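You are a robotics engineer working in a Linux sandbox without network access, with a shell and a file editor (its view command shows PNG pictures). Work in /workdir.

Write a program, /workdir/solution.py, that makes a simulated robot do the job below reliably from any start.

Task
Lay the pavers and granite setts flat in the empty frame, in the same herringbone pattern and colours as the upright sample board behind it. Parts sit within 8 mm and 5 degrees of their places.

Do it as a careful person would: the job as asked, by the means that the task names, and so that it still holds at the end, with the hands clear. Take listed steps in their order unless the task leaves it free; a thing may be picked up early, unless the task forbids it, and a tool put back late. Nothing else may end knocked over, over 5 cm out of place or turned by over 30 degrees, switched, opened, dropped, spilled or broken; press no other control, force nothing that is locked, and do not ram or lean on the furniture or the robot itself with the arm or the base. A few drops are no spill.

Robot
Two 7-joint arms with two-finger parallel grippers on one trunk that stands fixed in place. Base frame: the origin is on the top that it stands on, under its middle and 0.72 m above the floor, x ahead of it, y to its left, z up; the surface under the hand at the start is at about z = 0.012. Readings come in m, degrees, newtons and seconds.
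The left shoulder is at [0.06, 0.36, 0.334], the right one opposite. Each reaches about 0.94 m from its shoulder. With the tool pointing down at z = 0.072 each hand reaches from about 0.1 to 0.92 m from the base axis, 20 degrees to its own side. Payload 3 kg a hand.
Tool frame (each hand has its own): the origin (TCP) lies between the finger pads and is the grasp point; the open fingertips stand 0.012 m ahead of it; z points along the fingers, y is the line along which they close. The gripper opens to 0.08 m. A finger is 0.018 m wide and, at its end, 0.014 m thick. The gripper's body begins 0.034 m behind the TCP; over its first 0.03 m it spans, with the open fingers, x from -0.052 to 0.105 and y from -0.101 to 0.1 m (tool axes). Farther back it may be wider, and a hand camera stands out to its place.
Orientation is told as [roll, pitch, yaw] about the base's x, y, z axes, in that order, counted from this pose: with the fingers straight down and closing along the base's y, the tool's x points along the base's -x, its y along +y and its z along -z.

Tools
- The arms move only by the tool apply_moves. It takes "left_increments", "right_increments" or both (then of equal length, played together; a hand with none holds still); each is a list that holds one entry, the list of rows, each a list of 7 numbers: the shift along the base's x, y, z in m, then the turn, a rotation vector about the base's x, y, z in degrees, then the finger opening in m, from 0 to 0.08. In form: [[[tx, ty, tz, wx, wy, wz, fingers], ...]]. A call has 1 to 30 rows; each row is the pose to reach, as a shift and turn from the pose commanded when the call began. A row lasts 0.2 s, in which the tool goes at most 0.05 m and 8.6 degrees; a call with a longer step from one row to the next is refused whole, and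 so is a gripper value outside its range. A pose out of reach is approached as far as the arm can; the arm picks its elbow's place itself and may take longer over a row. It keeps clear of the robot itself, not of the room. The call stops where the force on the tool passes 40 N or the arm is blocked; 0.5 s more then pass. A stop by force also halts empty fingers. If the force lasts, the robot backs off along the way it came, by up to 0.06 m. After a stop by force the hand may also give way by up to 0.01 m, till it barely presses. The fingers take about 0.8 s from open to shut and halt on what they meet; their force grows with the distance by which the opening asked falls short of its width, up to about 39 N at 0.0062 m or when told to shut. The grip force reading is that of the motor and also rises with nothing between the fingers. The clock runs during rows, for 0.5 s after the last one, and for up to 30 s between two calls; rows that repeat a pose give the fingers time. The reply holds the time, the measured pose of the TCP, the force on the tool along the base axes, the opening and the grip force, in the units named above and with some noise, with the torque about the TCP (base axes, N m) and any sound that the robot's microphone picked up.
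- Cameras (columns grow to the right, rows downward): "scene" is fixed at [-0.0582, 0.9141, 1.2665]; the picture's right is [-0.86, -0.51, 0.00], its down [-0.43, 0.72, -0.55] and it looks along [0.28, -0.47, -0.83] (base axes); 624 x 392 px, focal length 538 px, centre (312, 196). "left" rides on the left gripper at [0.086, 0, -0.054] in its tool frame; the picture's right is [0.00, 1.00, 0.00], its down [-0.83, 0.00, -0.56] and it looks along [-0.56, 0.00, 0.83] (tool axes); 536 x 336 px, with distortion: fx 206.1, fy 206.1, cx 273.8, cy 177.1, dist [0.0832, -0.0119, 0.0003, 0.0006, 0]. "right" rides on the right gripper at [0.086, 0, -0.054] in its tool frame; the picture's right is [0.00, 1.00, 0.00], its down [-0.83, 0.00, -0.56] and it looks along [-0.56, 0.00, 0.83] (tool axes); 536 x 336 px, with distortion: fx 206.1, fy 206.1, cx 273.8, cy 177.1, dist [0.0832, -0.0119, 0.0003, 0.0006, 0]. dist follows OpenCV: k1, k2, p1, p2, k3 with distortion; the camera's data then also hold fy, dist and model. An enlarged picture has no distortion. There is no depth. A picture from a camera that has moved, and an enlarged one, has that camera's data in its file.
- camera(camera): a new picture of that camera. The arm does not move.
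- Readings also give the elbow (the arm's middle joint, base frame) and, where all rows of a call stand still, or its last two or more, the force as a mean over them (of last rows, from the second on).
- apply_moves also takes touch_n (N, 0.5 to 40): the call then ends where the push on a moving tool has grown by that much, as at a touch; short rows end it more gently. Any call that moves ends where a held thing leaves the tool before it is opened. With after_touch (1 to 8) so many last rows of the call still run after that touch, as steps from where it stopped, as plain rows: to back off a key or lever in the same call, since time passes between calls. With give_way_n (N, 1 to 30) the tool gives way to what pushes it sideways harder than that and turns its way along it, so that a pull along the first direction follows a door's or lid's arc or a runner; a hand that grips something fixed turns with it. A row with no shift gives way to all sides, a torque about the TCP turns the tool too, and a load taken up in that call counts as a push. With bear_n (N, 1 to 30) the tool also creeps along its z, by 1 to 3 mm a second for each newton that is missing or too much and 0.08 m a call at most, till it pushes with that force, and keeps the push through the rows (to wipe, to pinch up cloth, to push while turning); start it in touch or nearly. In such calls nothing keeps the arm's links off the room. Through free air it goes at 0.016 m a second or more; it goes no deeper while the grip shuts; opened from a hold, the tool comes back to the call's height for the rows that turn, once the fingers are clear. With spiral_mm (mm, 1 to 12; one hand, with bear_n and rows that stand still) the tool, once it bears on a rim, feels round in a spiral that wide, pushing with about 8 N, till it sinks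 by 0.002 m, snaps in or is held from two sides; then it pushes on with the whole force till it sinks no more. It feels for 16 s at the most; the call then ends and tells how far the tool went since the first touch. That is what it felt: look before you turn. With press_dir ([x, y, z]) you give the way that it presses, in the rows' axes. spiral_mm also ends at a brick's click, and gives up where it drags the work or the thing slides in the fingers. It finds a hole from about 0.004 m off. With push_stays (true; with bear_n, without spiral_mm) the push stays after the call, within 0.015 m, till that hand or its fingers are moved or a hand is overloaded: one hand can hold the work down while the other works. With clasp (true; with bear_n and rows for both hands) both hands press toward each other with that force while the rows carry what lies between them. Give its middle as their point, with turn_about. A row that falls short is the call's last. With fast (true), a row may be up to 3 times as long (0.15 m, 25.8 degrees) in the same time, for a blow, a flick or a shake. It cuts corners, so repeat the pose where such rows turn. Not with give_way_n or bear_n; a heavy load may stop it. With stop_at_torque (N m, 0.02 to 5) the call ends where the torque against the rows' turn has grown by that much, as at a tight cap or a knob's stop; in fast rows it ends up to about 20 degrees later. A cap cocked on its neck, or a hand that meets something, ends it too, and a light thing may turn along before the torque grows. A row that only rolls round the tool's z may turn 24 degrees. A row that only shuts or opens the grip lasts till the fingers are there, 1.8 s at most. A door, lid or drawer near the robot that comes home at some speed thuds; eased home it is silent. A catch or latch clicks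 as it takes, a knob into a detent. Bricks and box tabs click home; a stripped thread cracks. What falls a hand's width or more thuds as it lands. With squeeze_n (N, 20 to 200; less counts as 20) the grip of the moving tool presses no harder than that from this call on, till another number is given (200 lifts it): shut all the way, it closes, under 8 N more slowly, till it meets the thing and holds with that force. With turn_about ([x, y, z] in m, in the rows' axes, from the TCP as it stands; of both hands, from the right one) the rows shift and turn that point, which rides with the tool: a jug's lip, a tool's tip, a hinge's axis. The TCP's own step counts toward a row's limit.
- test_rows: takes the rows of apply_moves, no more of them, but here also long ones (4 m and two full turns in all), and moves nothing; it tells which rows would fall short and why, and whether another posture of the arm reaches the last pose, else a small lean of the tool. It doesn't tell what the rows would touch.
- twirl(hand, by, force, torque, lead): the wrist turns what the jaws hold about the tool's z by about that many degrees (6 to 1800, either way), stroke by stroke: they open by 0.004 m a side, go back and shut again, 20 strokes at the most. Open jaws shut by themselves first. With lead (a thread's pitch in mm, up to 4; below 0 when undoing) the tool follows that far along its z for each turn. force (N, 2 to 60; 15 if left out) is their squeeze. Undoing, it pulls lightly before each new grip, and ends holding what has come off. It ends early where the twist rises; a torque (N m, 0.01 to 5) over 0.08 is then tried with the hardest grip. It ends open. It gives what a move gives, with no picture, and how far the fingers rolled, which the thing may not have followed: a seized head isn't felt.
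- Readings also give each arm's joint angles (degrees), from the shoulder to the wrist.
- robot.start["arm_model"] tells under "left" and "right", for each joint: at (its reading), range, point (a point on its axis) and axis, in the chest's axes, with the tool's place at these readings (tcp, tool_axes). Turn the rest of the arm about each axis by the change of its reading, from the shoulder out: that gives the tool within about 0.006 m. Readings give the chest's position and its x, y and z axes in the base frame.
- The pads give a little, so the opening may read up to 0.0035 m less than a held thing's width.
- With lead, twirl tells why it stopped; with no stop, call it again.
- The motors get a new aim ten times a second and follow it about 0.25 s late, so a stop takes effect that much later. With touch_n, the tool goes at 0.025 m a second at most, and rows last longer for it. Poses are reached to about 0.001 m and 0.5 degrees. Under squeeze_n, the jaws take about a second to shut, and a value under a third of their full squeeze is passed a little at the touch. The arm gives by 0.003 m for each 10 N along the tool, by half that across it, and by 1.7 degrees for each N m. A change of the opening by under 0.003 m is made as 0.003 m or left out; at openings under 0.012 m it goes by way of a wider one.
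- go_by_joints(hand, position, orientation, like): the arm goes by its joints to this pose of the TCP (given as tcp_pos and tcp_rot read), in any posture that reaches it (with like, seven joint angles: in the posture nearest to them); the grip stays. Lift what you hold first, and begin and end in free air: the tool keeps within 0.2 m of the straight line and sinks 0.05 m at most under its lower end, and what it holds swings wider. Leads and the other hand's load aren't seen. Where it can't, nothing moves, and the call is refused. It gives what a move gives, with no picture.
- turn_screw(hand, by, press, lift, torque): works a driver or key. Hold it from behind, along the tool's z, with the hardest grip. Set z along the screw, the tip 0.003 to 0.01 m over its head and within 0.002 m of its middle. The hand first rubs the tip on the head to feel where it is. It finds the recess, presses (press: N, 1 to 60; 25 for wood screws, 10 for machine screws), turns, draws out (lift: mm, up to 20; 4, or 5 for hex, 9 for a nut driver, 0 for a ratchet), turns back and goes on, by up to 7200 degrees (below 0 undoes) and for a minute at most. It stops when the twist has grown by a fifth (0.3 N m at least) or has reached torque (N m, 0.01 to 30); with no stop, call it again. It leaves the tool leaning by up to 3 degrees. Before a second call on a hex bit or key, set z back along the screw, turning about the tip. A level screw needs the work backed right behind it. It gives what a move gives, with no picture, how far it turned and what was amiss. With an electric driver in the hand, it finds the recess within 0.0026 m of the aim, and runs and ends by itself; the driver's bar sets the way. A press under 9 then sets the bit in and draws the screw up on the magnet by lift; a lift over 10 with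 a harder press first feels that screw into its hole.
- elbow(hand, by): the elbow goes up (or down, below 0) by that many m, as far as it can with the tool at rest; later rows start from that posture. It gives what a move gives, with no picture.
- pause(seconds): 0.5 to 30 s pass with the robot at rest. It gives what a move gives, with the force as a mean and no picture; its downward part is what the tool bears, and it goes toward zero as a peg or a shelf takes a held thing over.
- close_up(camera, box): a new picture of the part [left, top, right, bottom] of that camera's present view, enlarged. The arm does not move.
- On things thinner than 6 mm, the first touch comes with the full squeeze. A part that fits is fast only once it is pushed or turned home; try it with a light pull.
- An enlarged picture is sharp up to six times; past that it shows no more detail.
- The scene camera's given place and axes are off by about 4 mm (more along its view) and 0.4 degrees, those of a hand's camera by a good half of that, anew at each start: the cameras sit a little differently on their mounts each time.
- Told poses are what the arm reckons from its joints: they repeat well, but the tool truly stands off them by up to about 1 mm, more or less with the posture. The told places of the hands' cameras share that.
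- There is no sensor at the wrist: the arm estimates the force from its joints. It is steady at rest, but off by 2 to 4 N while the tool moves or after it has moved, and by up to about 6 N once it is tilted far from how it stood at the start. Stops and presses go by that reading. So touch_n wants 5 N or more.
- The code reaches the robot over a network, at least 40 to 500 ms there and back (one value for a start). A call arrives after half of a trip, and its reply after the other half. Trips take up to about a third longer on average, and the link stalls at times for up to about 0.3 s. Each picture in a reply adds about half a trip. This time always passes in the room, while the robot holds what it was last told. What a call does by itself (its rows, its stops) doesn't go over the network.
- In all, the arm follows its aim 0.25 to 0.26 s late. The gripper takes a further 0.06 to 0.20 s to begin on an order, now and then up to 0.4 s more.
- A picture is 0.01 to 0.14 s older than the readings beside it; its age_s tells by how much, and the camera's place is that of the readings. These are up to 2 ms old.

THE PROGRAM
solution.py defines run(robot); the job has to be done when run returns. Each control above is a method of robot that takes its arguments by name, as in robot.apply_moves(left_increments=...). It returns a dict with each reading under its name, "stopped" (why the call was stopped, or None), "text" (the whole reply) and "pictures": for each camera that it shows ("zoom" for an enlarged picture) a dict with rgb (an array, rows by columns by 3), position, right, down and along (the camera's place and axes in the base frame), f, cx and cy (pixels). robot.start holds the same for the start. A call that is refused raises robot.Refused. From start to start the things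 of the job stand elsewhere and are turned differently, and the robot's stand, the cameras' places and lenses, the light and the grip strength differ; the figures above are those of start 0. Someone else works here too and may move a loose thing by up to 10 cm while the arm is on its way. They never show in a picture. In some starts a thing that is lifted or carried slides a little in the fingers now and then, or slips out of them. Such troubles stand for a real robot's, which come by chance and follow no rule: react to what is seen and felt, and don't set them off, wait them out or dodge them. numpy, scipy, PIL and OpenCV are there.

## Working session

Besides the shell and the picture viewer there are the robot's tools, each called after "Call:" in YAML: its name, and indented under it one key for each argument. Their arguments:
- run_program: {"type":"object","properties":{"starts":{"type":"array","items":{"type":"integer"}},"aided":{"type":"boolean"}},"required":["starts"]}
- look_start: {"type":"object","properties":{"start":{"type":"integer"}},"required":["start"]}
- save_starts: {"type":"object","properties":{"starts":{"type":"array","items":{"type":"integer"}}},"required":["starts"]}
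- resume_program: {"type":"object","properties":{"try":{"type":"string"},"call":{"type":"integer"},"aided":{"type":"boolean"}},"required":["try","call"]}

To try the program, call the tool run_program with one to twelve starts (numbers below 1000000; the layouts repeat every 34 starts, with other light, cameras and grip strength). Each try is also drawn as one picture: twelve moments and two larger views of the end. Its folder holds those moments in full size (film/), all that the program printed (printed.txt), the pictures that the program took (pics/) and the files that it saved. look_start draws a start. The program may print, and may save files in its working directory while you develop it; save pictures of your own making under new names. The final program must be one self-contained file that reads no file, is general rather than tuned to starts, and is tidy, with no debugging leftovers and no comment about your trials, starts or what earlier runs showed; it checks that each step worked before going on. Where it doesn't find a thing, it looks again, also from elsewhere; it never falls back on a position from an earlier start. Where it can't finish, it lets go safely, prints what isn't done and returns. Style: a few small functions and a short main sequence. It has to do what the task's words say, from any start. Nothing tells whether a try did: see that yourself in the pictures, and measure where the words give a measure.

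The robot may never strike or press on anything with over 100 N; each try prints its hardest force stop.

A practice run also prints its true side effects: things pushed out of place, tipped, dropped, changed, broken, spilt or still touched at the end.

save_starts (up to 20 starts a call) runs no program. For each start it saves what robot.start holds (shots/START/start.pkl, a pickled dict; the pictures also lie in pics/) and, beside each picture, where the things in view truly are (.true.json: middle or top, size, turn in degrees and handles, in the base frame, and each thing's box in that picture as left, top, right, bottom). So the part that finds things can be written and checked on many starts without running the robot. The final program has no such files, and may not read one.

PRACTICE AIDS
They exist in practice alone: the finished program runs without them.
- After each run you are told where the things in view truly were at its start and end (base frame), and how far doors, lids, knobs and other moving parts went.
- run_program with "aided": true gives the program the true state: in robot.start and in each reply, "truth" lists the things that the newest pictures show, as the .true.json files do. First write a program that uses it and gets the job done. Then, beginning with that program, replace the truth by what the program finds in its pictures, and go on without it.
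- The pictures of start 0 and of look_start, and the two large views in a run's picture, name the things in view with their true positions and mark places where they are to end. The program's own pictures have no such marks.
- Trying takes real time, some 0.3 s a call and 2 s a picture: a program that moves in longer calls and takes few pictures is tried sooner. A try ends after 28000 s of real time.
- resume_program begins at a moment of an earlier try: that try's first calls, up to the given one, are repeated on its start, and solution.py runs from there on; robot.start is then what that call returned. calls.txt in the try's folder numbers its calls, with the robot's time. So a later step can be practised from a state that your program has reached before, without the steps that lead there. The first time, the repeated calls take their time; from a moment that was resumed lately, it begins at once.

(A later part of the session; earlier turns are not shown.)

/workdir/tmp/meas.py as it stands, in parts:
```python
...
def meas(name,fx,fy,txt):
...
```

Call:
run_program:
  starts: [412,413,414,415,416,417,418,419,420,421,422,423]

```text
start 412: the program ran to its end; ended at 725 s after 457 calls; force stops 0; side effects: none; picture: runs/046_start412/film.png
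truly, at the start (base frame, m): granite sett middle [0.237, 0.194, 0.015], turned -94.0 degrees; beige paver middle [0.575, -0.31, 0.015], turned 22.0 degrees; beige paver middle [0.56, -0.106, 0.015], turned 19.0 degrees; granite sett middle [0.262, 0.11, 0.015], turned -95.0 degrees; red paver middle [0.416, 0.503, 0.015], turned 12.0 degrees; red paver middle [0.553, 0.541, 0.015], turned 133.0 degrees; red paver middle [0.369, 0.407, 0.015], turned 4.0 degrees; red paver middle [0.419, -0.105, 0.015], turned -28.0 degrees; granite sett middle [0.232, 0.28, 0.015], turned -85.0 degrees; beige paver middle [0.366, 0.604, 0.015], turned -10.0 degrees; beige paver middle [0.529, 0.409, 0.015], turned -4.0 degrees; beige paver middle [0.555, -0.211, 0.015], turned -6.0 degrees; granite sett middle [0.255, 0.034, 0.015], turned -93.0 degrees; granite sett middle [0.274, 0.383, 0.015], turned -93.0 degrees; red paver middle [0.378, -0.33, 0.015], turned 22.0 degrees; red paver middle [0.365, -0.208, 0.015], turned -13.0 degrees
truly, at the end (base frame, m): granite sett middle [0.504, 0.304, 0.027], turned 180.0 degrees; beige paver middle [0.427, 0.304, 0.027], turned 0.0 degrees; beige paver middle [0.426, 0.1, 0.027], turned 1.0 degrees; granite sett middle [0.453, -0.003, 0.027], turned -90.0 degrees; red paver middle [0.401, 0.02, 0.027], turned -89.0 degrees; red paver middle [0.504, 0.126, 0.027], turned 90.0 degrees; red paver middle [0.349, 0.073, 0.027], turned -91.0 degrees; red paver middle [0.401, 0.228, 0.027], turned -90.0 degrees; granite sett middle [0.35, 0.202, 0.027], turned -179.0 degrees; beige paver middle [0.374, 0.151, 0.027], turned -1.0 degrees; beige paver middle [0.477, 0.048, 0.027], turned 0.0 degrees; beige paver middle [0.477, 0.254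, 0.027], turned 0.0 degrees; granite sett middle [0.504, -0.006, 0.027], turned -180.0 degrees; granite sett middle [0.35, -0.006, 0.027], turned -178.0 degrees; red paver middle [0.347, 0.279, 0.027], turned 90.0 degrees; red paver middle [0.451, 0.176, 0.027], turned -89.0 degrees
All parts are laid.

start 413: the program ran to its end; ended at 759 s after 461 calls; force stops 0; side effects: none; picture: runs/046_start413/film.png
truly, at the start (base frame, m): granite sett middle [0.271, 0.037, 0.015], turned -60.0 degrees; beige paver middle [0.56, -0.48, 0.015], turned -22.0 degrees; beige paver middle [0.584, -0.271, 0.015], turned 17.0 degrees; granite sett middle [0.242, -0.045, 0.015], turned -114.0 degrees; red paver middle [0.376, 0.355, 0.015], turned 9.0 degrees; red paver middle [0.596, 0.427, 0.015], turned -100.0 degrees; red paver middle [0.345, 0.257, 0.015], turned -10.0 degrees; red paver middle [0.384, -0.27, 0.015], turned -4.0 degrees; granite sett middle [0.267, 0.135, 0.015], turned 104.0 degrees; beige paver middle [0.558, 0.257, 0.015], turned 26.0 degrees; beige paver middle [0.6, -0.358, 0.015], turned -9.0 degrees; granite sett middle [0.249, -0.122, 0.015], turned -91.0 degrees; granite sett middle [0.148, 0.196, 0.015], turned 107.0 degrees; red paver middle [0.328, -0.451, 0.015], turned -27.0 degrees; red paver middle [0.359, -0.355, 0.015], turned -7.0 degrees; granite sett middle [0.16, -0.12, 0.015], turned 68.0 degrees
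truly, at the end (base frame, m): granite sett middle [0.451, -0.155, 0.027], turned -90.0 degrees; beige paver middle [0.427, 0.154, 0.027], turned 0.0 degrees; beige paver middle [0.478, 0.103, 0.027], turned -1.0 degrees; granite sett middle [0.348, 0.052, 0.027], turned -2.0 degrees; red paver middle [0.452, 0.026, 0.027], turned -90.0 degrees; red paver middle [0.503, -0.024, 0.027], turned -90.0 degrees; red paver middle [0.401, -0.127, 0.027], turned -91.0 degrees; red paver middle [0.4, 0.077, 0.027], turned 90.0 degrees; granite sett middle [0.349, -0.154, 0.027], turned 90.0 degrees; beige paver middle [0.477, -0.101, 0.027], turned 180.0 degrees; beige paver middle [0.427, -0.05, 0.027], turned 0.0 degrees; beige paver middle [0.374, 0.001, 0.027], turned -1.0 degrees; granite sett middle [0.503, -0.155, 0.027], turned -91.0 degrees; granite sett middle [0.502, 0.052, 0.027], turned 0.0 degrees; red paver middle [0.349, -0.077, 0.027], turned 90.0 degrees; red paver middle [0.347, 0.131, 0.027], turned -90.0 degrees
All parts are laid.

start 414: the program ran to its end; ended at 710 s after 426 calls; force stops 0; side effects: none; picture: runs/046_start414/film.png
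truly, at the start (base frame, m): granite sett middle [0.238, -0.007, 0.015], turned -107.0 degrees; beige paver middle [0.559, -0.518, 0.015], turned 106.0 degrees; beige paver middle [0.545, -0.292, 0.015], turned 5.0 degrees; granite sett middle [0.254, -0.084, 0.015], turned -179.0 degrees; red paver middle [0.503, 0.314, 0.015], turned 0.0 degrees; red paver middle [0.629, 0.334, 0.015], turned 18.0 degrees; red paver middle [0.422, 0.219, 0.015], turned -12.0 degrees; red paver middle [0.403, -0.317, 0.015], turned -4.0 degrees; granite sett middle [0.269, 0.068, 0.015], turned -98.0 degrees; beige paver middle [0.409, 0.435, 0.015], turned -34.0 degrees; beige paver middle [0.634, 0.197, 0.015], turned 18.0 degrees; beige paver middle [0.583, -0.366, 0.015], turned -2.0 degrees; granite sett middle [0.235, -0.171, 0.015], turned 110.0 degrees; granite sett middle [0.213, 0.179, 0.015], turned -90.0 degrees; red paver middle [0.305, -0.51, 0.015], turned 27.0 degrees; red paver middle [0.444, -0.418, 0.015], turned 19.0 degrees
truly, at the end (base frame, m): granite sett middle [0.503, -0.203, 0.027], turned 180.0 degrees; beige paver middle [0.427, 0.105, 0.027], turned 0.0 degrees; beige paver middle [0.426, -0.1, 0.027], turned -1.0 degrees; granite sett middle [0.452, -0.205, 0.027], turned -180.0 degrees; red paver middle [0.503, -0.075, 0.027], turned -90.0 degrees; red paver middle [0.35, 0.08, 0.027], turned -88.0 degrees; red paver middle [0.402, 0.028, 0.027], turned -90.0 degrees; red paver middle [0.401, -0.177, 0.027], turned 90.0 degrees; granite sett middle [0.348, -0.204, 0.027], turned -93.0 degrees; beige paver middle [0.478, 0.054, 0.027], turned 0.0 degrees; beige paver middle [0.477, -0.151, 0.027], turned 0.0 degrees; beige paver middle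 [0.375, -0.049, 0.027], turned -1.0 degrees; granite sett middle [0.503, 0.003, 0.027], turned 178.0 degrees; granite sett middle [0.35, 0.003, 0.027], turned -177.0 degrees; red paver middle [0.347, -0.125, 0.027], turned 90.0 degrees; red paver middle [0.452, -0.023, 0.027], turned 89.0 degrees
All parts are laid.

start 415: the program ran to its end; ended at 682 s after 405 calls; force stops 0; side effects: none; picture: runs/046_start415/film.png
truly, at the start (base frame, m): granite sett middle [0.245, 0.084, 0.015], turned -102.0 degrees; beige paver middle [0.596, -0.401, 0.015], turned -1.0 degrees; beige paver middle [0.547, -0.216, 0.015], turned 0.0 degrees; granite sett middle [0.243, 0.009, 0.015], turned -78.0 degrees; red paver middle [0.449, 0.398, 0.015], turned 2.0 degrees; red paver middle [0.612, 0.51, 0.015], turned 35.0 degrees; red paver middle [0.379, 0.307, 0.015], turned 0.0 degrees; red paver middle [0.424, -0.222, 0.015], turned -12.0 degrees; granite sett middle [0.168, 0.073, 0.015], turned -88.0 degrees; beige paver middle [0.33, 0.428, 0.015], turned -91.0 degrees; beige paver middle [0.599, 0.337, 0.015], turned -27.0 degrees; beige paver middle [0.571, -0.322, 0.015], turned 1.0 degrees; granite sett middle [0.225, -0.068, 0.015], turned -91.0 degrees; granite sett middle [0.191, 0.169, 0.015], turned -111.0 degrees; red paver middle [0.346, -0.423, 0.015], turned 24.0 degrees; red paver middle [0.401, -0.318, 0.015], turned -17.0 degrees
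truly, at the end (base frame, m): granite sett middle [0.452, -0.104, 0.027], turned 180.0 degrees; beige paver middle [0.427, 0.0, 0.027], turned 0.0 degrees; beige paver middle [0.477, 0.154, 0.027], turned -1.0 degrees; granite sett middle [0.349, -0.104, 0.027], turned -88.0 degrees; red paver middle [0.504, 0.025, 0.027], turned -90.0 degrees; red paver middle [0.452, 0.076, 0.027], turned 91.0 degrees; red paver middle [0.347, -0.026, 0.027], turned -91.0 degrees; red paver middle [0.401, 0.127, 0.027], turned 90.0 degrees; granite sett middle [0.503, -0.104, 0.027], turned -90.0 degrees; beige paver middle [0.478, -0.052, 0.027], turned 0.0 degrees; beige paver middle [0.426, 0.206, 0.027], turned 0.0 degrees; beige paver middle [0.374, 0.051, 0.027], turned 0.0 degrees; granite sett middle [0.503, 0.102, 0.027], turned 0.0 degrees; granite sett middle [0.503, 0.206, 0.027], turned -178.0 degrees; red paver middle [0.348, 0.18, 0.027], turned 90.0 degrees; red paver middle [0.402, -0.078, 0.027], turned 90.0 degrees
All parts are laid.

start 416: the program ran to its end; ended at 765 s after 479 calls; force stops 0; side effects: none; picture: runs/046_start416/film.png
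truly, at the start (base frame, m): granite sett middle [0.256, 0.182, 0.015], turned -75.0 degrees; beige paver middle [0.557, -0.28, 0.015], turned 1.0 degrees; beige paver middle [0.59, -0.089, 0.015], turned 10.0 degrees; granite sett middle [0.208, 0.097, 0.015], turned -89.0 degrees; red paver middle [0.425, 0.506, 0.015], turned 10.0 degrees; red paver middle [0.567, 0.624, 0.015], turned -68.0 degrees; red paver middle [0.393, 0.419, 0.015], turned -3.0 degrees; red paver middle [0.379, -0.123, 0.015], turned -12.0 degrees; granite sett middle [0.218, 0.258, 0.015], turned -77.0 degrees; beige paver middle [0.288, 0.565, 0.015], turned -43.0 degrees; beige paver middle [0.644, 0.411, 0.015], turned 157.0 degrees; beige paver middle [0.535, -0.205, 0.015], turned 3.0 degrees; granite sett middle [0.247, 0.007, 0.015], turned -96.0 degrees; granite sett middle [0.278, 0.397, 0.015], turned -93.0 degrees; red paver middle [0.421, -0.333, 0.015], turned 29.0 degrees; red paver middle [0.325, -0.23, 0.015], turned -1.0 degrees
truly, at the end (base frame, m): granite sett middle [0.453, -0.004, 0.027], turned -90.0 degrees; beige paver middle [0.427, 0.099, 0.027], turned 0.0 degrees; beige paver middle [0.427, 0.305, 0.027], turned 0.0 degrees; granite sett middle [0.503, 0.305, 0.027], turned -180.0 degrees; red paver middle [0.401, 0.021, 0.027], turned -91.0 degrees; red paver middle [0.504, 0.125, 0.027], turned -90.0 degrees; red paver middle [0.349, 0.075, 0.027], turned -91.0 degrees; red paver middle [0.453, 0.175, 0.027], turned -90.0 degrees; granite sett middle [0.503, -0.004, 0.027], turned -180.0 degrees; beige paver middle [0.478, 0.254, 0.027], turned 0.0 degrees; beige paver middle [0.478, 0.048, 0.027], turned 180.0 degrees; beige paver middle [0.376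, 0.151, 0.027], turned -1.0 degrees; granite sett middle [0.35, 0.202, 0.027], turned -91.0 degrees; granite sett middle [0.349, -0.004, 0.027], turned -92.0 degrees; red paver middle [0.401, 0.227, 0.027], turned 90.0 degrees; red paver middle [0.35, 0.28, 0.027], turned -91.0 degrees
All parts are laid.

start 417: the program ran to its end; ended at 725 s after 399 calls; force stops 0; side effects: none; picture: runs/046_start417/film.png
truly, at the start (base frame, m): granite sett middle [0.252, 0.095, 0.015], turned -73.0 degrees; beige paver middle [0.546, -0.416, 0.015], turned -25.0 degrees; beige paver middle [0.601, -0.189, 0.015], turned -18.0 degrees; granite sett middle [0.259, 0.007, 0.015], turned -73.0 degrees; red paver middle [0.318, 0.406, 0.015], turned 11.0 degrees; red paver middle [0.677, 0.429, 0.015], turned -34.0 degrees; red paver middle [0.373, 0.305, 0.015], turned 25.0 degrees; red paver middle [0.396, -0.22, 0.015], turned 7.0 degrees; granite sett middle [0.257, 0.169, 0.015], turned -96.0 degrees; beige paver middle [0.45, 0.507, 0.015], turned -25.0 degrees; beige paver middle [0.522, 0.363, 0.015], turned 100.0 degrees; beige paver middle [0.54, -0.276, 0.015], turned -3.0 degrees; granite sett middle [0.17, 0.038, 0.015], turned -123.0 degrees; granite sett middle [0.172, 0.186, 0.015], turned 166.0 degrees; red paver middle [0.346, -0.419, 0.015], turned 16.0 degrees; red paver middle [0.354, -0.323, 0.015], turned 12.0 degrees
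truly, at the end (base frame, m): granite sett middle [0.503, -0.103, 0.027], turned -89.0 degrees; beige paver middle [0.426, -0.001, 0.027], turned 0.0 degrees; beige paver middle [0.477, -0.052, 0.027], turned 180.0 degrees; granite sett middle [0.451, -0.104, 0.027], turned -91.0 degrees; red paver middle [0.348, -0.026, 0.027], turned -90.0 degrees; red paver middle [0.503, 0.025, 0.027], turned -90.0 degrees; red paver middle [0.401, 0.128, 0.027], turned 91.0 degrees; red paver middle [0.452, 0.076, 0.027], turned 90.0 degrees; granite sett middle [0.349, -0.104, 0.027], turned -90.0 degrees; beige paver middle [0.374, 0.051, 0.027], turned -1.0 degrees; beige paver middle [0.427, 0.206, 0.027], turned -180.0 degrees; beige paver middle [0.477, 0.155, 0.027], turned 0.0 degrees; granite sett middle [0.348, 0.102, 0.027], turned -91.0 degrees; granite sett middle [0.502, 0.103, 0.027], turned 180.0 degrees; red paver middle [0.4, -0.079, 0.027], turned 90.0 degrees; red paver middle [0.349, 0.18, 0.027], turned 90.0 degrees
All parts are laid.

start 418: the program ran to its end; ended at 730 s after 473 calls; force stops 0; side effects: none; picture: runs/046_start418/film.png
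truly, at the start (base frame, m): granite sett middle [0.234, 0.093, 0.015], turned -95.0 degrees; beige paver middle [0.526, -0.423, 0.015], turned -105.0 degrees; beige paver middle [0.53, -0.205, 0.015], turned -9.0 degrees; granite sett middle [0.241, 0.013, 0.015], turned -79.0 degrees; red paver middle [0.415, 0.405, 0.015], turned 1.0 degrees; red paver middle [0.565, 0.493, 0.015], turned 142.0 degrees; red paver middle [0.361, 0.289, 0.015], turned 6.0 degrees; red paver middle [0.395, -0.196, 0.015], turned -36.0 degrees; granite sett middle [0.233, 0.184, 0.015], turned -87.0 degrees; beige paver middle [0.414, 0.498, 0.015], turned -176.0 degrees; beige paver middle [0.527, 0.31, 0.015], turned 22.0 degrees; beige paver middle [0.543, -0.291, 0.015], turned 16.0 degrees; granite sett middle [0.225, -0.063, 0.015], turned -78.0 degrees; granite sett middle [0.256, 0.333, 0.015], turned -81.0 degrees; red paver middle [0.39, -0.41, 0.015], turned -19.0 degrees; red paver middle [0.374, -0.298, 0.015], turned 3.0 degrees
truly, at the end (base frame, m): granite sett middle [0.503, 0.206, 0.027], turned -179.0 degrees; beige paver middle [0.426, 0.205, 0.027], turned -180.0 degrees; beige paver middle [0.426, 0.0, 0.027], turned 0.0 degrees; granite sett middle [0.451, -0.105, 0.027], turned -90.0 degrees; red paver middle [0.401, -0.077, 0.027], turned -90.0 degrees; red paver middle [0.503, 0.025, 0.027], turned 90.0 degrees; red paver middle [0.349, -0.026, 0.027], turned -91.0 degrees; red paver middle [0.402, 0.127, 0.027], turned -90.0 degrees; granite sett middle [0.349, 0.102, 0.027], turned 179.0 degrees; beige paver middle [0.477, -0.052, 0.027], turned 180.0 degrees; beige paver middle [0.478, 0.154, 0.027], turned 0.0 degrees; beige paver middle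 [0.375, 0.051, 0.027], turned 0.0 degrees; granite sett middle [0.503, 0.104, 0.027], turned 0.0 degrees; granite sett middle [0.35, -0.106, 0.027], turned 89.0 degrees; red paver middle [0.348, 0.179, 0.027], turned -91.0 degrees; red paver middle [0.453, 0.078, 0.027], turned 90.0 degrees
All parts are laid.

start 419: the program ran to its end; ended at 720 s after 429 calls; force stops 0; side effects: none; picture: runs/046_start419/film.png
truly, at the start (base frame, m): granite sett middle [0.235, 0.092, 0.015], turned -101.0 degrees; beige paver middle [0.558, -0.405, 0.015], turned -18.0 degrees; beige paver middle [0.543, -0.189, 0.015], turned 0.0 degrees; granite sett middle [0.265, -0.009, 0.015], turned 50.0 degrees; red paver middle [0.429, 0.399, 0.015], turned 0.0 degrees; red paver middle [0.549, 0.491, 0.015], turned -1.0 degrees; red paver middle [0.411, 0.308, 0.015], turned 32.0 degrees; red paver middle [0.348, -0.192, 0.015], turned 0.0 degrees; granite sett middle [0.272, 0.171, 0.015], turned -113.0 degrees; beige paver middle [0.286, 0.453, 0.015], turned -53.0 degrees; beige paver middle [0.625, 0.335, 0.015], turned -32.0 degrees; beige paver middle [0.596, -0.282, 0.015], turned 13.0 degrees; granite sett middle [0.274, -0.109, 0.015], turned -12.0 degrees; granite sett middle [0.182, 0.189, 0.015], turned -85.0 degrees; red paver middle [0.411, -0.414, 0.015], turned -24.0 degrees; red paver middle [0.39, -0.307, 0.015], turned -3.0 degrees
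truly, at the end (base frame, m): granite sett middle [0.504, 0.102, 0.027], turned -180.0 degrees; beige paver middle [0.477, 0.153, 0.027], turned 0.0 degrees; beige paver middle [0.427, -0.001, 0.027], turned 0.0 degrees; granite sett middle [0.348, -0.103, 0.027], turned 90.0 degrees; red paver middle [0.35, 0.179, 0.027], turned -90.0 degrees; red paver middle [0.504, 0.026, 0.027], turned -90.0 degrees; red paver middle [0.401, -0.079, 0.027], turned 90.0 degrees; red paver middle [0.349, -0.026, 0.027], turned -90.0 degrees; granite sett middle [0.503, -0.106, 0.027], turned -90.0 degrees; beige paver middle [0.478, -0.052, 0.027], turned -180.0 degrees; beige paver middle [0.427, 0.206, 0.027], turned 0.0 degrees; beige paver middle [0.378, 0.051, 0.027], turned 0.0 degrees; granite sett middle [0.453, -0.103, 0.027], turned -1.0 degrees; granite sett middle [0.349, 0.101, 0.027], turned -90.0 degrees; red paver middle [0.454, 0.076, 0.027], turned 90.0 degrees; red paver middle [0.401, 0.127, 0.027], turned 90.0 degrees
All parts are laid.

start 420: the program ran to its end; ended at 821 s after 467 calls; force stops 0; side effects: none; picture: runs/046_start420/film.png
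truly, at the start (base frame, m): granite sett middle [0.21, 0.098, 0.015], turned -84.0 degrees; beige paver middle [0.563, -0.4, 0.015], turned 7.0 degrees; beige paver middle [0.569, -0.189, 0.015], turned 7.0 degrees; granite sett middle [0.215, 0.01, 0.015], turned -112.0 degrees; red paver middle [0.5, 0.408, 0.015], turned 10.0 degrees; red paver middle [0.643, 0.502, 0.015], turned -29.0 degrees; red paver middle [0.369, 0.284, 0.015], turned 14.0 degrees; red paver middle [0.38, -0.199, 0.015], turned -7.0 degrees; granite sett middle [0.222, 0.178, 0.015], turned -94.0 degrees; beige paver middle [0.291, 0.417, 0.015], turned 23.0 degrees; beige paver middle [0.589, 0.308, 0.015], turned -12.0 degrees; beige paver middle [0.546, -0.324, 0.015], turned 1.0 degrees; granite sett middle [0.232, -0.076, 0.015], turned -105.0 degrees; granite sett middle [0.231, 0.278, 0.015], turned -87.0 degrees; red paver middle [0.423, -0.389, 0.015], turned 10.0 degrees; red paver middle [0.403, -0.301, 0.015], turned -4.0 degrees
truly, at the end (base frame, m): granite sett middle [0.504, 0.204, 0.027], turned -180.0 degrees; beige paver middle [0.375, 0.05, 0.027], turned 0.0 degrees; beige paver middle [0.478, 0.154, 0.027], turned 0.0 degrees; granite sett middle [0.503, -0.106, 0.027], turned -180.0 degrees; red paver middle [0.453, 0.076, 0.027], turned -91.0 degrees; red paver middle [0.504, 0.025, 0.027], turned -90.0 degrees; red paver middle [0.35, -0.026, 0.027], turned -91.0 degrees; red paver middle [0.401, -0.079, 0.027], turned -90.0 degrees; granite sett middle [0.35, 0.102, 0.027], turned 179.0 degrees; beige paver middle [0.478, -0.051, 0.027], turned 0.0 degrees; beige paver middle [0.427, 0.206, 0.027], turned 0.0 degrees; beige paver middle [0.427, -0.001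, 0.027], turned 0.0 degrees; granite sett middle [0.504, 0.103, 0.027], turned 0.0 degrees; granite sett middle [0.347, -0.104, 0.027], turned 179.0 degrees; red paver middle [0.402, 0.128, 0.027], turned 91.0 degrees; red paver middle [0.349, 0.179, 0.027], turned 89.0 degrees
All parts are laid.

start 421: the program ran to its end; ended at 810 s after 456 calls; force stops 0; side effects: none; picture: runs/046_start421/film.png
truly, at the start (base frame, m): granite sett middle [0.255, 0.09, 0.015], turned -86.0 degrees; beige paver middle [0.541, -0.409, 0.015], turned -32.0 degrees; beige paver middle [0.6, -0.189, 0.015], turned -55.0 degrees; granite sett middle [0.257, 0.014, 0.015], turned -84.0 degrees; red paver middle [0.391, 0.405, 0.015], turned -3.0 degrees; red paver middle [0.658, 0.473, 0.015], turned 24.0 degrees; red paver middle [0.435, 0.314, 0.015], turned 3.0 degrees; red paver middle [0.386, -0.217, 0.015], turned 2.0 degrees; granite sett middle [0.193, 0.169, 0.015], turned -107.0 degrees; beige paver middle [0.337, 0.507, 0.015], turned -2.0 degrees; beige paver middle [0.602, 0.289, 0.015], turned -133.0 degrees; beige paver middle [0.593, -0.306, 0.015], turned -3.0 degrees; granite sett middle [0.18, -0.023, 0.015], turned -74.0 degrees; granite sett middle [0.316, 0.273, 0.015], turned -81.0 degrees; red paver middle [0.412, -0.382, 0.015], turned -10.0 degrees; red paver middle [0.384, -0.297, 0.015], turned 0.0 degrees
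truly, at the end (base frame, m): granite sett middle [0.452, -0.104, 0.027], turned -178.0 degrees; beige paver middle [0.477, 0.154, 0.027], turned -180.0 degrees; beige paver middle [0.478, -0.052, 0.027], turned -180.0 degrees; granite sett middle [0.349, -0.105, 0.027], turned -92.0 degrees; red paver middle [0.4, 0.128, 0.027], turned -90.0 degrees; red paver middle [0.503, 0.025, 0.027], turned -90.0 degrees; red paver middle [0.452, 0.077, 0.027], turned -90.0 degrees; red paver middle [0.347, 0.179, 0.027], turned 90.0 degrees; granite sett middle [0.503, 0.204, 0.027], turned -180.0 degrees; beige paver middle [0.375, 0.051, 0.027], turned 0.0 degrees; beige paver middle [0.427, -0.001, 0.027], turned 0.0 degrees; beige paver middle [0.426, 0.205, 0.027], turned 0.0 degrees; granite sett middle [0.503, 0.103, 0.027], turned -90.0 degrees; granite sett middle [0.35, 0.102, 0.027], turned 180.0 degrees; red paver middle [0.401, -0.079, 0.027], turned 90.0 degrees; red paver middle [0.35, -0.027, 0.027], turned 90.0 degrees
All parts are laid.

start 422: the program ran to its end; ended at 776 s after 463 calls; force stops 0; side effects: none; picture: runs/046_start422/film.png
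truly, at the start (base frame, m): granite sett middle [0.248, 0.091, 0.015], turned -90.0 degrees; beige paver middle [0.566, -0.418, 0.015], turned -101.0 degrees; beige paver middle [0.585, -0.218, 0.015], turned 17.0 degrees; granite sett middle [0.257, 0.01, 0.015], turned -61.0 degrees; red paver middle [0.414, 0.41, 0.015], turned 3.0 degrees; red paver middle [0.643, 0.473, 0.015], turned -15.0 degrees; red paver middle [0.398, 0.327, 0.015], turned 15.0 degrees; red paver middle [0.348, -0.197, 0.015], turned -31.0 degrees; granite sett middle [0.214, 0.161, 0.015], turned -81.0 degrees; beige paver middle [0.404, 0.514, 0.015], turned -131.0 degrees; beige paver middle [0.643, 0.303, 0.015], turned 174.0 degrees; beige paver middle [0.546, -0.312, 0.015], turned -4.0 degrees; granite sett middle [0.273, -0.075, 0.015], turned -164.0 degrees; granite sett middle [0.295, 0.292, 0.015], turned -101.0 degrees; red paver middle [0.418, -0.385, 0.015], turned 9.0 degrees; red paver middle [0.396, -0.289, 0.015], turned -1.0 degrees
truly, at the end (base frame, m): granite sett middle [0.348, 0.103, 0.027], turned 180.0 degrees; beige paver middle [0.427, 0.205, 0.027], turned 180.0 degrees; beige paver middle [0.477, 0.154, 0.027], turned 0.0 degrees; granite sett middle [0.451, -0.102, 0.027], turned -90.0 degrees; red paver middle [0.401, -0.079, 0.027], turned -90.0 degrees; red paver middle [0.503, 0.024, 0.027], turned -90.0 degrees; red paver middle [0.35, -0.027, 0.027], turned -90.0 degrees; red paver middle [0.401, 0.128, 0.027], turned -90.0 degrees; granite sett middle [0.503, 0.101, 0.027], turned 180.0 degrees; beige paver middle [0.427, -0.001, 0.027], turned 0.0 degrees; beige paver middle [0.478, -0.052, 0.027], turned 180.0 degrees; beige paver middle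 [0.376, 0.052, 0.027], turned 0.0 degrees; granite sett middle [0.35, -0.104, 0.027], turned 180.0 degrees; granite sett middle [0.503, -0.103, 0.027], turned -90.0 degrees; red paver middle [0.452, 0.077, 0.027], turned 90.0 degrees; red paver middle [0.349, 0.179, 0.027], turned 90.0 degrees
All parts are laid.

start 423: the program ran to its end; ended at 815 s after 447 calls; force stops 0; side effects: none; picture: runs/046_start423/film.png
truly, at the start (base frame, m): granite sett middle [0.259, 0.193, 0.015], turned -103.0 degrees; beige paver middle [0.561, -0.328, 0.015], turned 17.0 degrees; beige paver middle [0.596, -0.106, 0.015], turned -8.0 degrees; granite sett middle [0.252, 0.1, 0.015], turned -96.0 degrees; red paver middle [0.473, 0.504, 0.015], turned 0.0 degrees; red paver middle [0.653, 0.574, 0.015], turned -5.0 degrees; red paver middle [0.329, 0.46, 0.015], turned -9.0 degrees; red paver middle [0.45, -0.093, 0.015], turned 30.0 degrees; granite sett middle [0.179, 0.248, 0.015], turned 49.0 degrees; beige paver middle [0.46, 0.586, 0.015], turned 17.0 degrees; beige paver middle [0.632, 0.393, 0.015], turned -24.0 degrees; beige paver middle [0.567, -0.233, 0.015], turned 14.0 degrees; granite sett middle [0.265, 0.026, 0.015], turned -93.0 degrees; granite sett middle [0.224, 0.352, 0.015], turned 140.0 degrees; red paver middle [0.418, -0.328, 0.015], turned 19.0 degrees; red paver middle [0.339, -0.198, 0.015], turned 13.0 degrees
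truly, at the end (base frame, m): granite sett middle [0.453, -0.003, 0.027], turned -90.0 degrees; beige paver middle [0.427, 0.306, 0.027], turned 0.0 degrees; beige paver middle [0.478, 0.048, 0.027], turned -1.0 degrees; granite sett middle [0.349, 0.202, 0.027], turned 180.0 degrees; red paver middle [0.401, 0.024, 0.027], turned -91.0 degrees; red paver middle [0.452, 0.176, 0.027], turned -90.0 degrees; red paver middle [0.347, 0.074, 0.027], turned -89.0 degrees; red paver middle [0.351, 0.279, 0.027], turned 90.0 degrees; granite sett middle [0.503, 0.203, 0.027], turned -90.0 degrees; beige paver middle [0.375, 0.151, 0.027], turned -1.0 degrees; beige paver middle [0.427, 0.1, 0.027], turned 0.0 degrees; beige paver middle [0.478, 0.254, 0.027], turned 0.0 degrees; granite sett middle [0.504, -0.003, 0.027], turned -90.0 degrees; granite sett middle [0.349, -0.003, 0.027], turned -179.0 degrees; red paver middle [0.503, 0.126, 0.027], turned 90.0 degrees; red paver middle [0.401, 0.229, 0.027], turned 91.0 degrees
All parts are laid.
```

```bash
cd /workdir && cat tmp/meas.py && ls runs/046_start412 runs/046_start412/film && cat runs/046_start412/printed.txt && head -5 runs/046_start412/calls.txt && cmp solution.py tmp/final_d.py && echo same
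```

```text
import sys,re,numpy as np
PAT={'G':[(3,6),(3,4),(3,0),(2,0),(0,4),(0,0)],'B':[(2.5,5),(2.5,1),(1.5,6),(1.5,2),(0.5,3)],'R':[(3,2.5),(2,3.5),(1,4.5),(1,0.5),(0,5.5),(0,1.5)]}
def meas(name,fx,fy,txt):
    worst=0;wa=0;used=set()
    for k,x,y,a in re.findall(r'([GBR]) (\S+) (\S+) (\S+)',txt):
        x,y,a=float(x),float(y),float(a)
        d=[np.hypot(x-fx-(i-1.5)*.052,y-fy-(j-3)*.052) for i,j in PAT[k]]
        used.add((k,int(np.argmin(d)))); worst=max(worst,min(d))
        per=90 if k=='G' else 180; a0=90 if k=='R' else 0
        wa=max(wa,abs((a-a0+per/2)%per-per/2))
    miss=[(k,PAT[k][i]) for k in PAT for i in range(len(PAT[k])) if (k,i) not in used]
    print(name,len(used),'places; worst %.1f mm %.0f deg; unlisted'%(worst*1e3,wa),miss)
runs/046_start412:
calls.txt
film
film.png
pics
printed.txt
solution.py

runs/046_start412/film:
00_0s.png
01_27s.png
02_73s.png
03_100s.png
04_127s.png
05_181s.png
06_229s.png
07_318s.png
08_397s.png
09_495s.png
10_687s.png
11_725s.png
All parts are laid.
1 1.4 s apply_moves
2 2.4 s apply_moves
3 5.8 s go_by_joints
4 7.2 s go_by_joints
5 11.3 s apply_moves
same
```

```bash
cd /workdir && cat > tmp/m046.py <<'EOF'
from meas import meas
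meas(412,.425,.15,"G .504 .304 180 B .427 .304 0 B .426 .1 1 G .453 -.003 -90 R .401 .02 -89 R .504 .126 90 R .349 .073 -91 R .401 .228 -90 G .35 .202 -179 B .374 .151 -1 B .477 .048 0 B .477 .254 0 G .504 -.006 -180 G .35 -.006 -178 R .347 .279 90 R .451 .176 -89")
meas(413,.425,0,"G .451 -.155 -90 B .427 .154 0 B .478 .103 -1 G .348 .052 -2 R .452 .026 -90 R .503 -.024 -90 R .401 -.127 -91 R .4 .077 90 G .349 -.154 90 B .477 -.101 180 B .427 -.05 0 B .374 .001 -1 G .503 -.155 -91 G .502 .052 0 R .349 -.077 90 R .347 .131 -90")
meas(414,.425,-.05,"G .503 -.203 180 B .427 .105 0 B .426 -.1 -1 G .452 -.205 -180 R .503 -.075 -90 R .35 .08 -88 R .402 .028 -90 R .401 -.177 90 G .348 -.204 -93 B .478 .054 0 B .477 -.151 0 B .375 -.049 -1 G .503 .003 178 G .35 .003 -177 R .347 -.125 90 R .452 -.023 89")
meas(415,.425,.05,"G .452 -.104 180 B .427 0 0 B .477 .154 -1 G .349 -.104 -88 R .504 .025 -90 R .452 .076 91 R .347 -.026 -91 R .401 .127 90 G .503 -.104 -90 B .478 -.052 0 B .426 .206 0 B .374 .051 0 G .503 .102 0 G .503 .206 -178 R .348 .18 90 R .402 -.078 90")
meas(416,.425,.15,"G .453 -.004 -90 B .427 .099 0 B .427 .305 0 G .503 .305 -180 R .401 .021 -91 R .504 .125 -90 R .349 .075 -91 R .453 .175 -90 G .503 -.004 -180 B .478 .254 0 B .478 .048 180 B .376 .151 -1 G .35 .202 -91 G .349 -.004 -92 R .401 .227 90 R .35 .28 -91")
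meas(417,.425,.05,"G .503 -.103 -89 B .426 -.001 0 B .477 -.052 180 G .451 -.104 -91 R .348 -.026 -90 R .503 .025 -90 R .401 .128 91 R .452 .076 90 G .349 -.104 -90 B .374 .051 -1 B .427 .206 -180 B .477 .155 0 G .348 .102 -91 G .502 .103 180 R .4 -.079 90 R .349 .18 90")
meas(418,.425,.05,"G .503 .206 -179 B .426 .205 -180 B .426 0 0 G .451 -.105 -90 R .401 -.077 -90 R .503 .025 90 R .349 -.026 -91 R .402 .127 -90 G .349 .102 179 B .477 -.052 180 B .478 .154 0 B .375 .051 0 G .503 .104 0 G .35 -.106 89 R .348 .179 -91 R .453 .078 90")
meas(419,.425,.05,"G .504 .102 -180 B .477 .153 0 B .427 -.001 0 G .348 -.103 90 R .35 .179 -90 R .504 .026 -90 R .401 -.079 90 R .349 -.026 -90 G .503 -.106 -90 B .478 -.052 -180 B .427 .206 0 B .378 .051 0 G .453 -.103 -1 G .349 .101 -90 R .454 .076 90 R .401 .127 90")
meas(420,.425,.05,"G .504 .204 -180 B .375 .05 0 B .478 .154 0 G .503 -.106 -180 R .453 .076 -91 R .504 .025 -90 R .35 -.026 -91 R .401 -.079 -90 G .35 .102 179 B .478 -.051 0 B .427 .206 0 B .427 -.001 0 G .504 .103 0 G .347 -.104 179 R .402 .128 91 R .349 .179 89")
meas(421,.425,.05,"G .452 -.104 -178 B .477 .154 -180 B .478 -.052 -180 G .349 -.105 -92 R .4 .128 -90 R .503 .025 -90 R .452 .077 -90 R .347 .179 90 G .503 .204 -180 B .375 .051 0 B .427 -.001 0 B .426 .205 0 G .503 .103 -90 G .35 .102 180 R .401 -.079 90 R .35 -.027 90")
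meas(422,.425,.05,"G .348 .103 180 B .427 .205 180 B .477 .154 0 G .451 -.102 -90 R .401 -.079 -90 R .503 .024 -90 R .35 -.027 -90 R .401 .128 -90 G .503 .101 180 B .427 -.001 0 B .478 -.052 180 B .376 .052 0 G .35 -.104 180 G .503 -.103 -90 R .452 .077 90 R .349 .179 90")
meas(423,.425,.15,"G .453 -.003 -90 B .427 .306 0 B .478 .048 -1 G .349 .202 180 R .401 .024 -91 R .452 .176 -90 R .347 .074 -89 R .351 .279 90 G .503 .203 -90 B .375 .151 -1 B .427 .1 0 B .478 .254 0 G .504 -.003 -90 G .349 -.003 -179 R .503 .126 90 R .401 .229 91")
EOF
cd tmp && python3 m046.py; cd ..; python3 - <<'EOF'
import glob
from PIL import Image, ImageDraw
ims=[]
for s in range(412,424):
    f=sorted(glob.glob(f'runs/046_start{s}/film/*.png'))[-1]
    im=Image.open(f).convert('RGB'); ImageDraw.Draw(im).text((5,5),str(s),fill=(255,255,0)); ims.append(im)
w,h=ims[0].size; print(w,h)
sheet=Image.new('RGB',(3*w,4*h))
for i,im in enumerate(ims): sheet.paste(im,((i%3)*w,(i//3)*h))
sheet.save('tmp/sheet046.png')
EOF
ls runs/046_start412/pics | tail -4; ls runs/046_start412/pics | wc -l; for s in $(seq 412 423); do echo -n "$s "; awk '{print $4}' runs/046_start$s/calls.txt | sort | uniq -c | tr '\n' ' '; echo; done; sed -n '/^def survey/,$p' solution.py
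```

```text
412 16 places; worst 3.6 mm 2 deg; unlisted [('G', (3, 4))]
413 16 places; worst 3.6 mm 2 deg; unlisted [('G', (3, 6))]
414 16 places; worst 3.6 mm 3 deg; unlisted [('G', (3, 6))]
415 16 places; worst 3.6 mm 2 deg; unlisted [('G', (0, 4))]
416 16 places; worst 3.6 mm 2 deg; unlisted [('G', (3, 4))]
417 16 places; worst 3.0 mm 1 deg; unlisted [('G', (3, 6))]
418 16 places; worst 3.6 mm 1 deg; unlisted [('G', (3, 0))]
419 16 places; worst 5.1 mm 1 deg; unlisted [('G', (3, 6))]
420 16 places; worst 3.6 mm 1 deg; unlisted [('G', (2, 0))]
421 16 places; worst 3.2 mm 2 deg; unlisted [('G', (3, 0))]
422 16 places; worst 4.0 mm 0 deg; unlisted [('G', (3, 6))]
423 16 places; worst 4.5 mm 1 deg; unlisted [('G', (3, 6))]
640 400
501_zoom.json
501_zoom.png
503_zoom.json
503_zoom.png
212
412     270 apply_moves     103 close_up      15 go_by_joints       2 pause      67 test_rows 
413     271 apply_moves     104 close_up      15 go_by_joints       2 pause      69 test_rows 
414     259 apply_moves      93 close_up      17 go_by_joints      57 test_rows 
415     248 apply_moves      89 close_up      17 go_by_joints      51 test_rows 
416     264 apply_moves      93 close_up      17 go_by_joints     105 test_rows 
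417     244 apply_moves      89 close_up      13 go_by_joints      53 test_rows 
418     275 apply_moves     101 close_up      17 go_by_joints       2 pause      78 test_rows 
419     259 apply_moves      96 close_up      13 go_by_joints      61 test_rows 
420     278 apply_moves     102 close_up      13 go_by_joints       1 pause      73 test_rows 
421     276 apply_moves     100 close_up      15 go_by_joints       1 pause      64 test_rows 
422     273 apply_moves     105 close_up      15 go_by_joints       1 pause      69 test_rows 
423     257 apply_moves      96 close_up      13 go_by_joints       1 pause      80 test_rows 
def survey(site, arms, lean):
    """Looks into the frame and, unless that is full, over the table around it."""
    x, y = site.frame.pose[:2]
    for arm in arms:
        park(site, [other for other in arms if other is not arm])
        for dx, dy, pitch in ((0.03, 0, 10), (-0.02, 0.08, 35), (-0.02, 0.36, 25), (0.1, 0.36, 10)):
            pose = at(x + dx, y + dy * arm.side, 0.27, pitch=pitch, yaw=-lean * arm.side)
            arm.move(*route(site, arm.aim, pose), opening=0.08)
            view = arm.look()
            site.observe([view], view.eye() - view.axes[2] * view.eye()[2] / view.axes[2, 2], 0.24)
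            if not site.empty():
                return


def find_frame(arm):
    for y, yaw in ((0, 0), (0.15, 0), (-0.15, 0), (0, 45)):
        arm.move(at(0.42, y, 0.33, pitch=15, yaw=-yaw * arm.side))
        view = arm.look()
        for _, _, pose in rectangles(view, np.array([0.42, y, BED]), 0.25, {"bed": OPENING})[:3]:
            frame = Frame(at(*pose[:2], yaw=(pose[5] + 90) % 180 - 90))
            agree = fit(frame, [view], (0.01, 0.01, 0.01, 0, 0, 5), (0.012, 0.006, 0.003), True)
            if agree > 0.6:
                return Frame(frame.pose * (1, 1, 0, 0, 0, 1))
    return None


def calibrate(arm, frame):
    """Finds how the camera sits on this hand, from views of the empty frame."""
    views = []
    for x, y, z, yaw in ((-0.04, 0, 0.2, 0), (-0.02, -0.14, 0.11, 0), (-0.02, 0.14, 0.11, 0),
                         (0, 0.06, 0.13, -90), (0, -0.07, 0.18, 45)):
        arm.move(at(*frame.pose[:2] + (x, y * arm.side), z, yaw=yaw * arm.side))
        views.append(arm.look())
    start, spread, fits = frame.pose, np.array([0.001, 0.001, 0.0025, 0.002, 0.002, 0.002]), []
    for guess in np.random.normal(size=(6, 6)) * spread:
        frame.pose, arm.mount[:] = start, guess
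        fit(frame, views, 2 * FLAT, (0.012, 0.006, 0.003) * 3, True, spread)
        fits.append((fit(frame, views, 2 * FLAT, (0.003, 0.002), False, spread), frame.pose, arm.mount.copy()))
    agree, frame.pose, arm.mount[:] = max(fits, key=lambda found: found[0])
    return agree > 0.85


def set_up(arms):
    """Finds the frame, calibrates both cameras and reads the sample. Gives the site, or None."""
    for arm in arms:
        arm.move(np.r_[arm.aim[0] - 0.03, arm.aim[1], 0.37, 0, 0, 0])
    for arm in arms:
        arm.rest()
    frame, sample = find_frame(arms[0]), None
    for arm in arms if frame else []:
        seen = frame if arm is arms[0] else Frame(frame.pose)
        if not any(calibrate(arm, seen) for _ in range(3)):
            return None
        arm.bias = (seen.pose - frame.pose)[:3]
        arm.aim = arm.aim - at(*arm.bias)
        for y in (0, 0.08, -0.08):
            if not sample:
                arm.move(at(*frame.pose[:2] + (0.05, y), 0.32, pitch=-32))
                sample = read_board(arm.look(), frame)
        arm.move(np.r_[arm.aim[:2], arm.home[2:]], arm.home)
        arm.rest()
    return Site(frame, *sample) if sample else None


def work(site, arms):
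    """Makes the most useful move that is possible now. Tells whether there was one."""
    for moves, ways in ((nudges, pushes), (layings, grips), (clearings, grips), (shifts, rakes)):
        choice = choose(site, arms, moves(site), ways)
        if choice:
            arm, part, grip, goal = choice
            expected, origin = set(site.parts), part.pose
            grip = approach(site, arm, part, grip, goal, ways)
            if grip:
                grip.action(site, arm, part, grip, goal)
            check(site, arm, arm.aim, expected)
            for spot in (origin, goal) if grip else ():
                if site.framed(spot[:3]) and np.linalg.norm((spot - arm.aim)[:2]) > 0.1:
                    check(site, arm, spot, set(site.parts))
            return True
    return False


def worthwhile(counts, patience):
    """Whether places are still empty, and their number has fallen within the last turns."""
    return counts[-1] > 0 and len(counts) - np.argmin(counts) < patience


def pave(site, arms):
    """Works and inspects in turn till every place is filled, or nothing helps any more."""
    survey(site, arms, 0)
    rounds, leans = [len(site.empty())], itertools.cycle((0, 30, -20, 60))
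    while worthwhile(rounds, 5):
        turns = [len(site.empty())]
        while worthwhile(turns, 10) and work(site, arms):
            turns.append(len(site.empty()))
        survey(site, arms, next(leans))
        rounds.append(len(site.empty()))


def run(robot):
    arms = [Arm(robot, "right"), Arm(robot, "left")]
    site = set_up(arms)
    if not site:
        print("Nothing is laid: the frame or the sample board could not be made out.")
        return
    try:
        pave(site, arms)
    except robot.Refused as reason:
        print("Stopped:", reason)
        for arm in arms:
            arm.set_down()
            arm.lift()
    park(site, arms)
    empty = [place.kind for place in site.empty()]
    print("Not laid: " + ", ".join(empty) if empty else "All parts are laid.")
```

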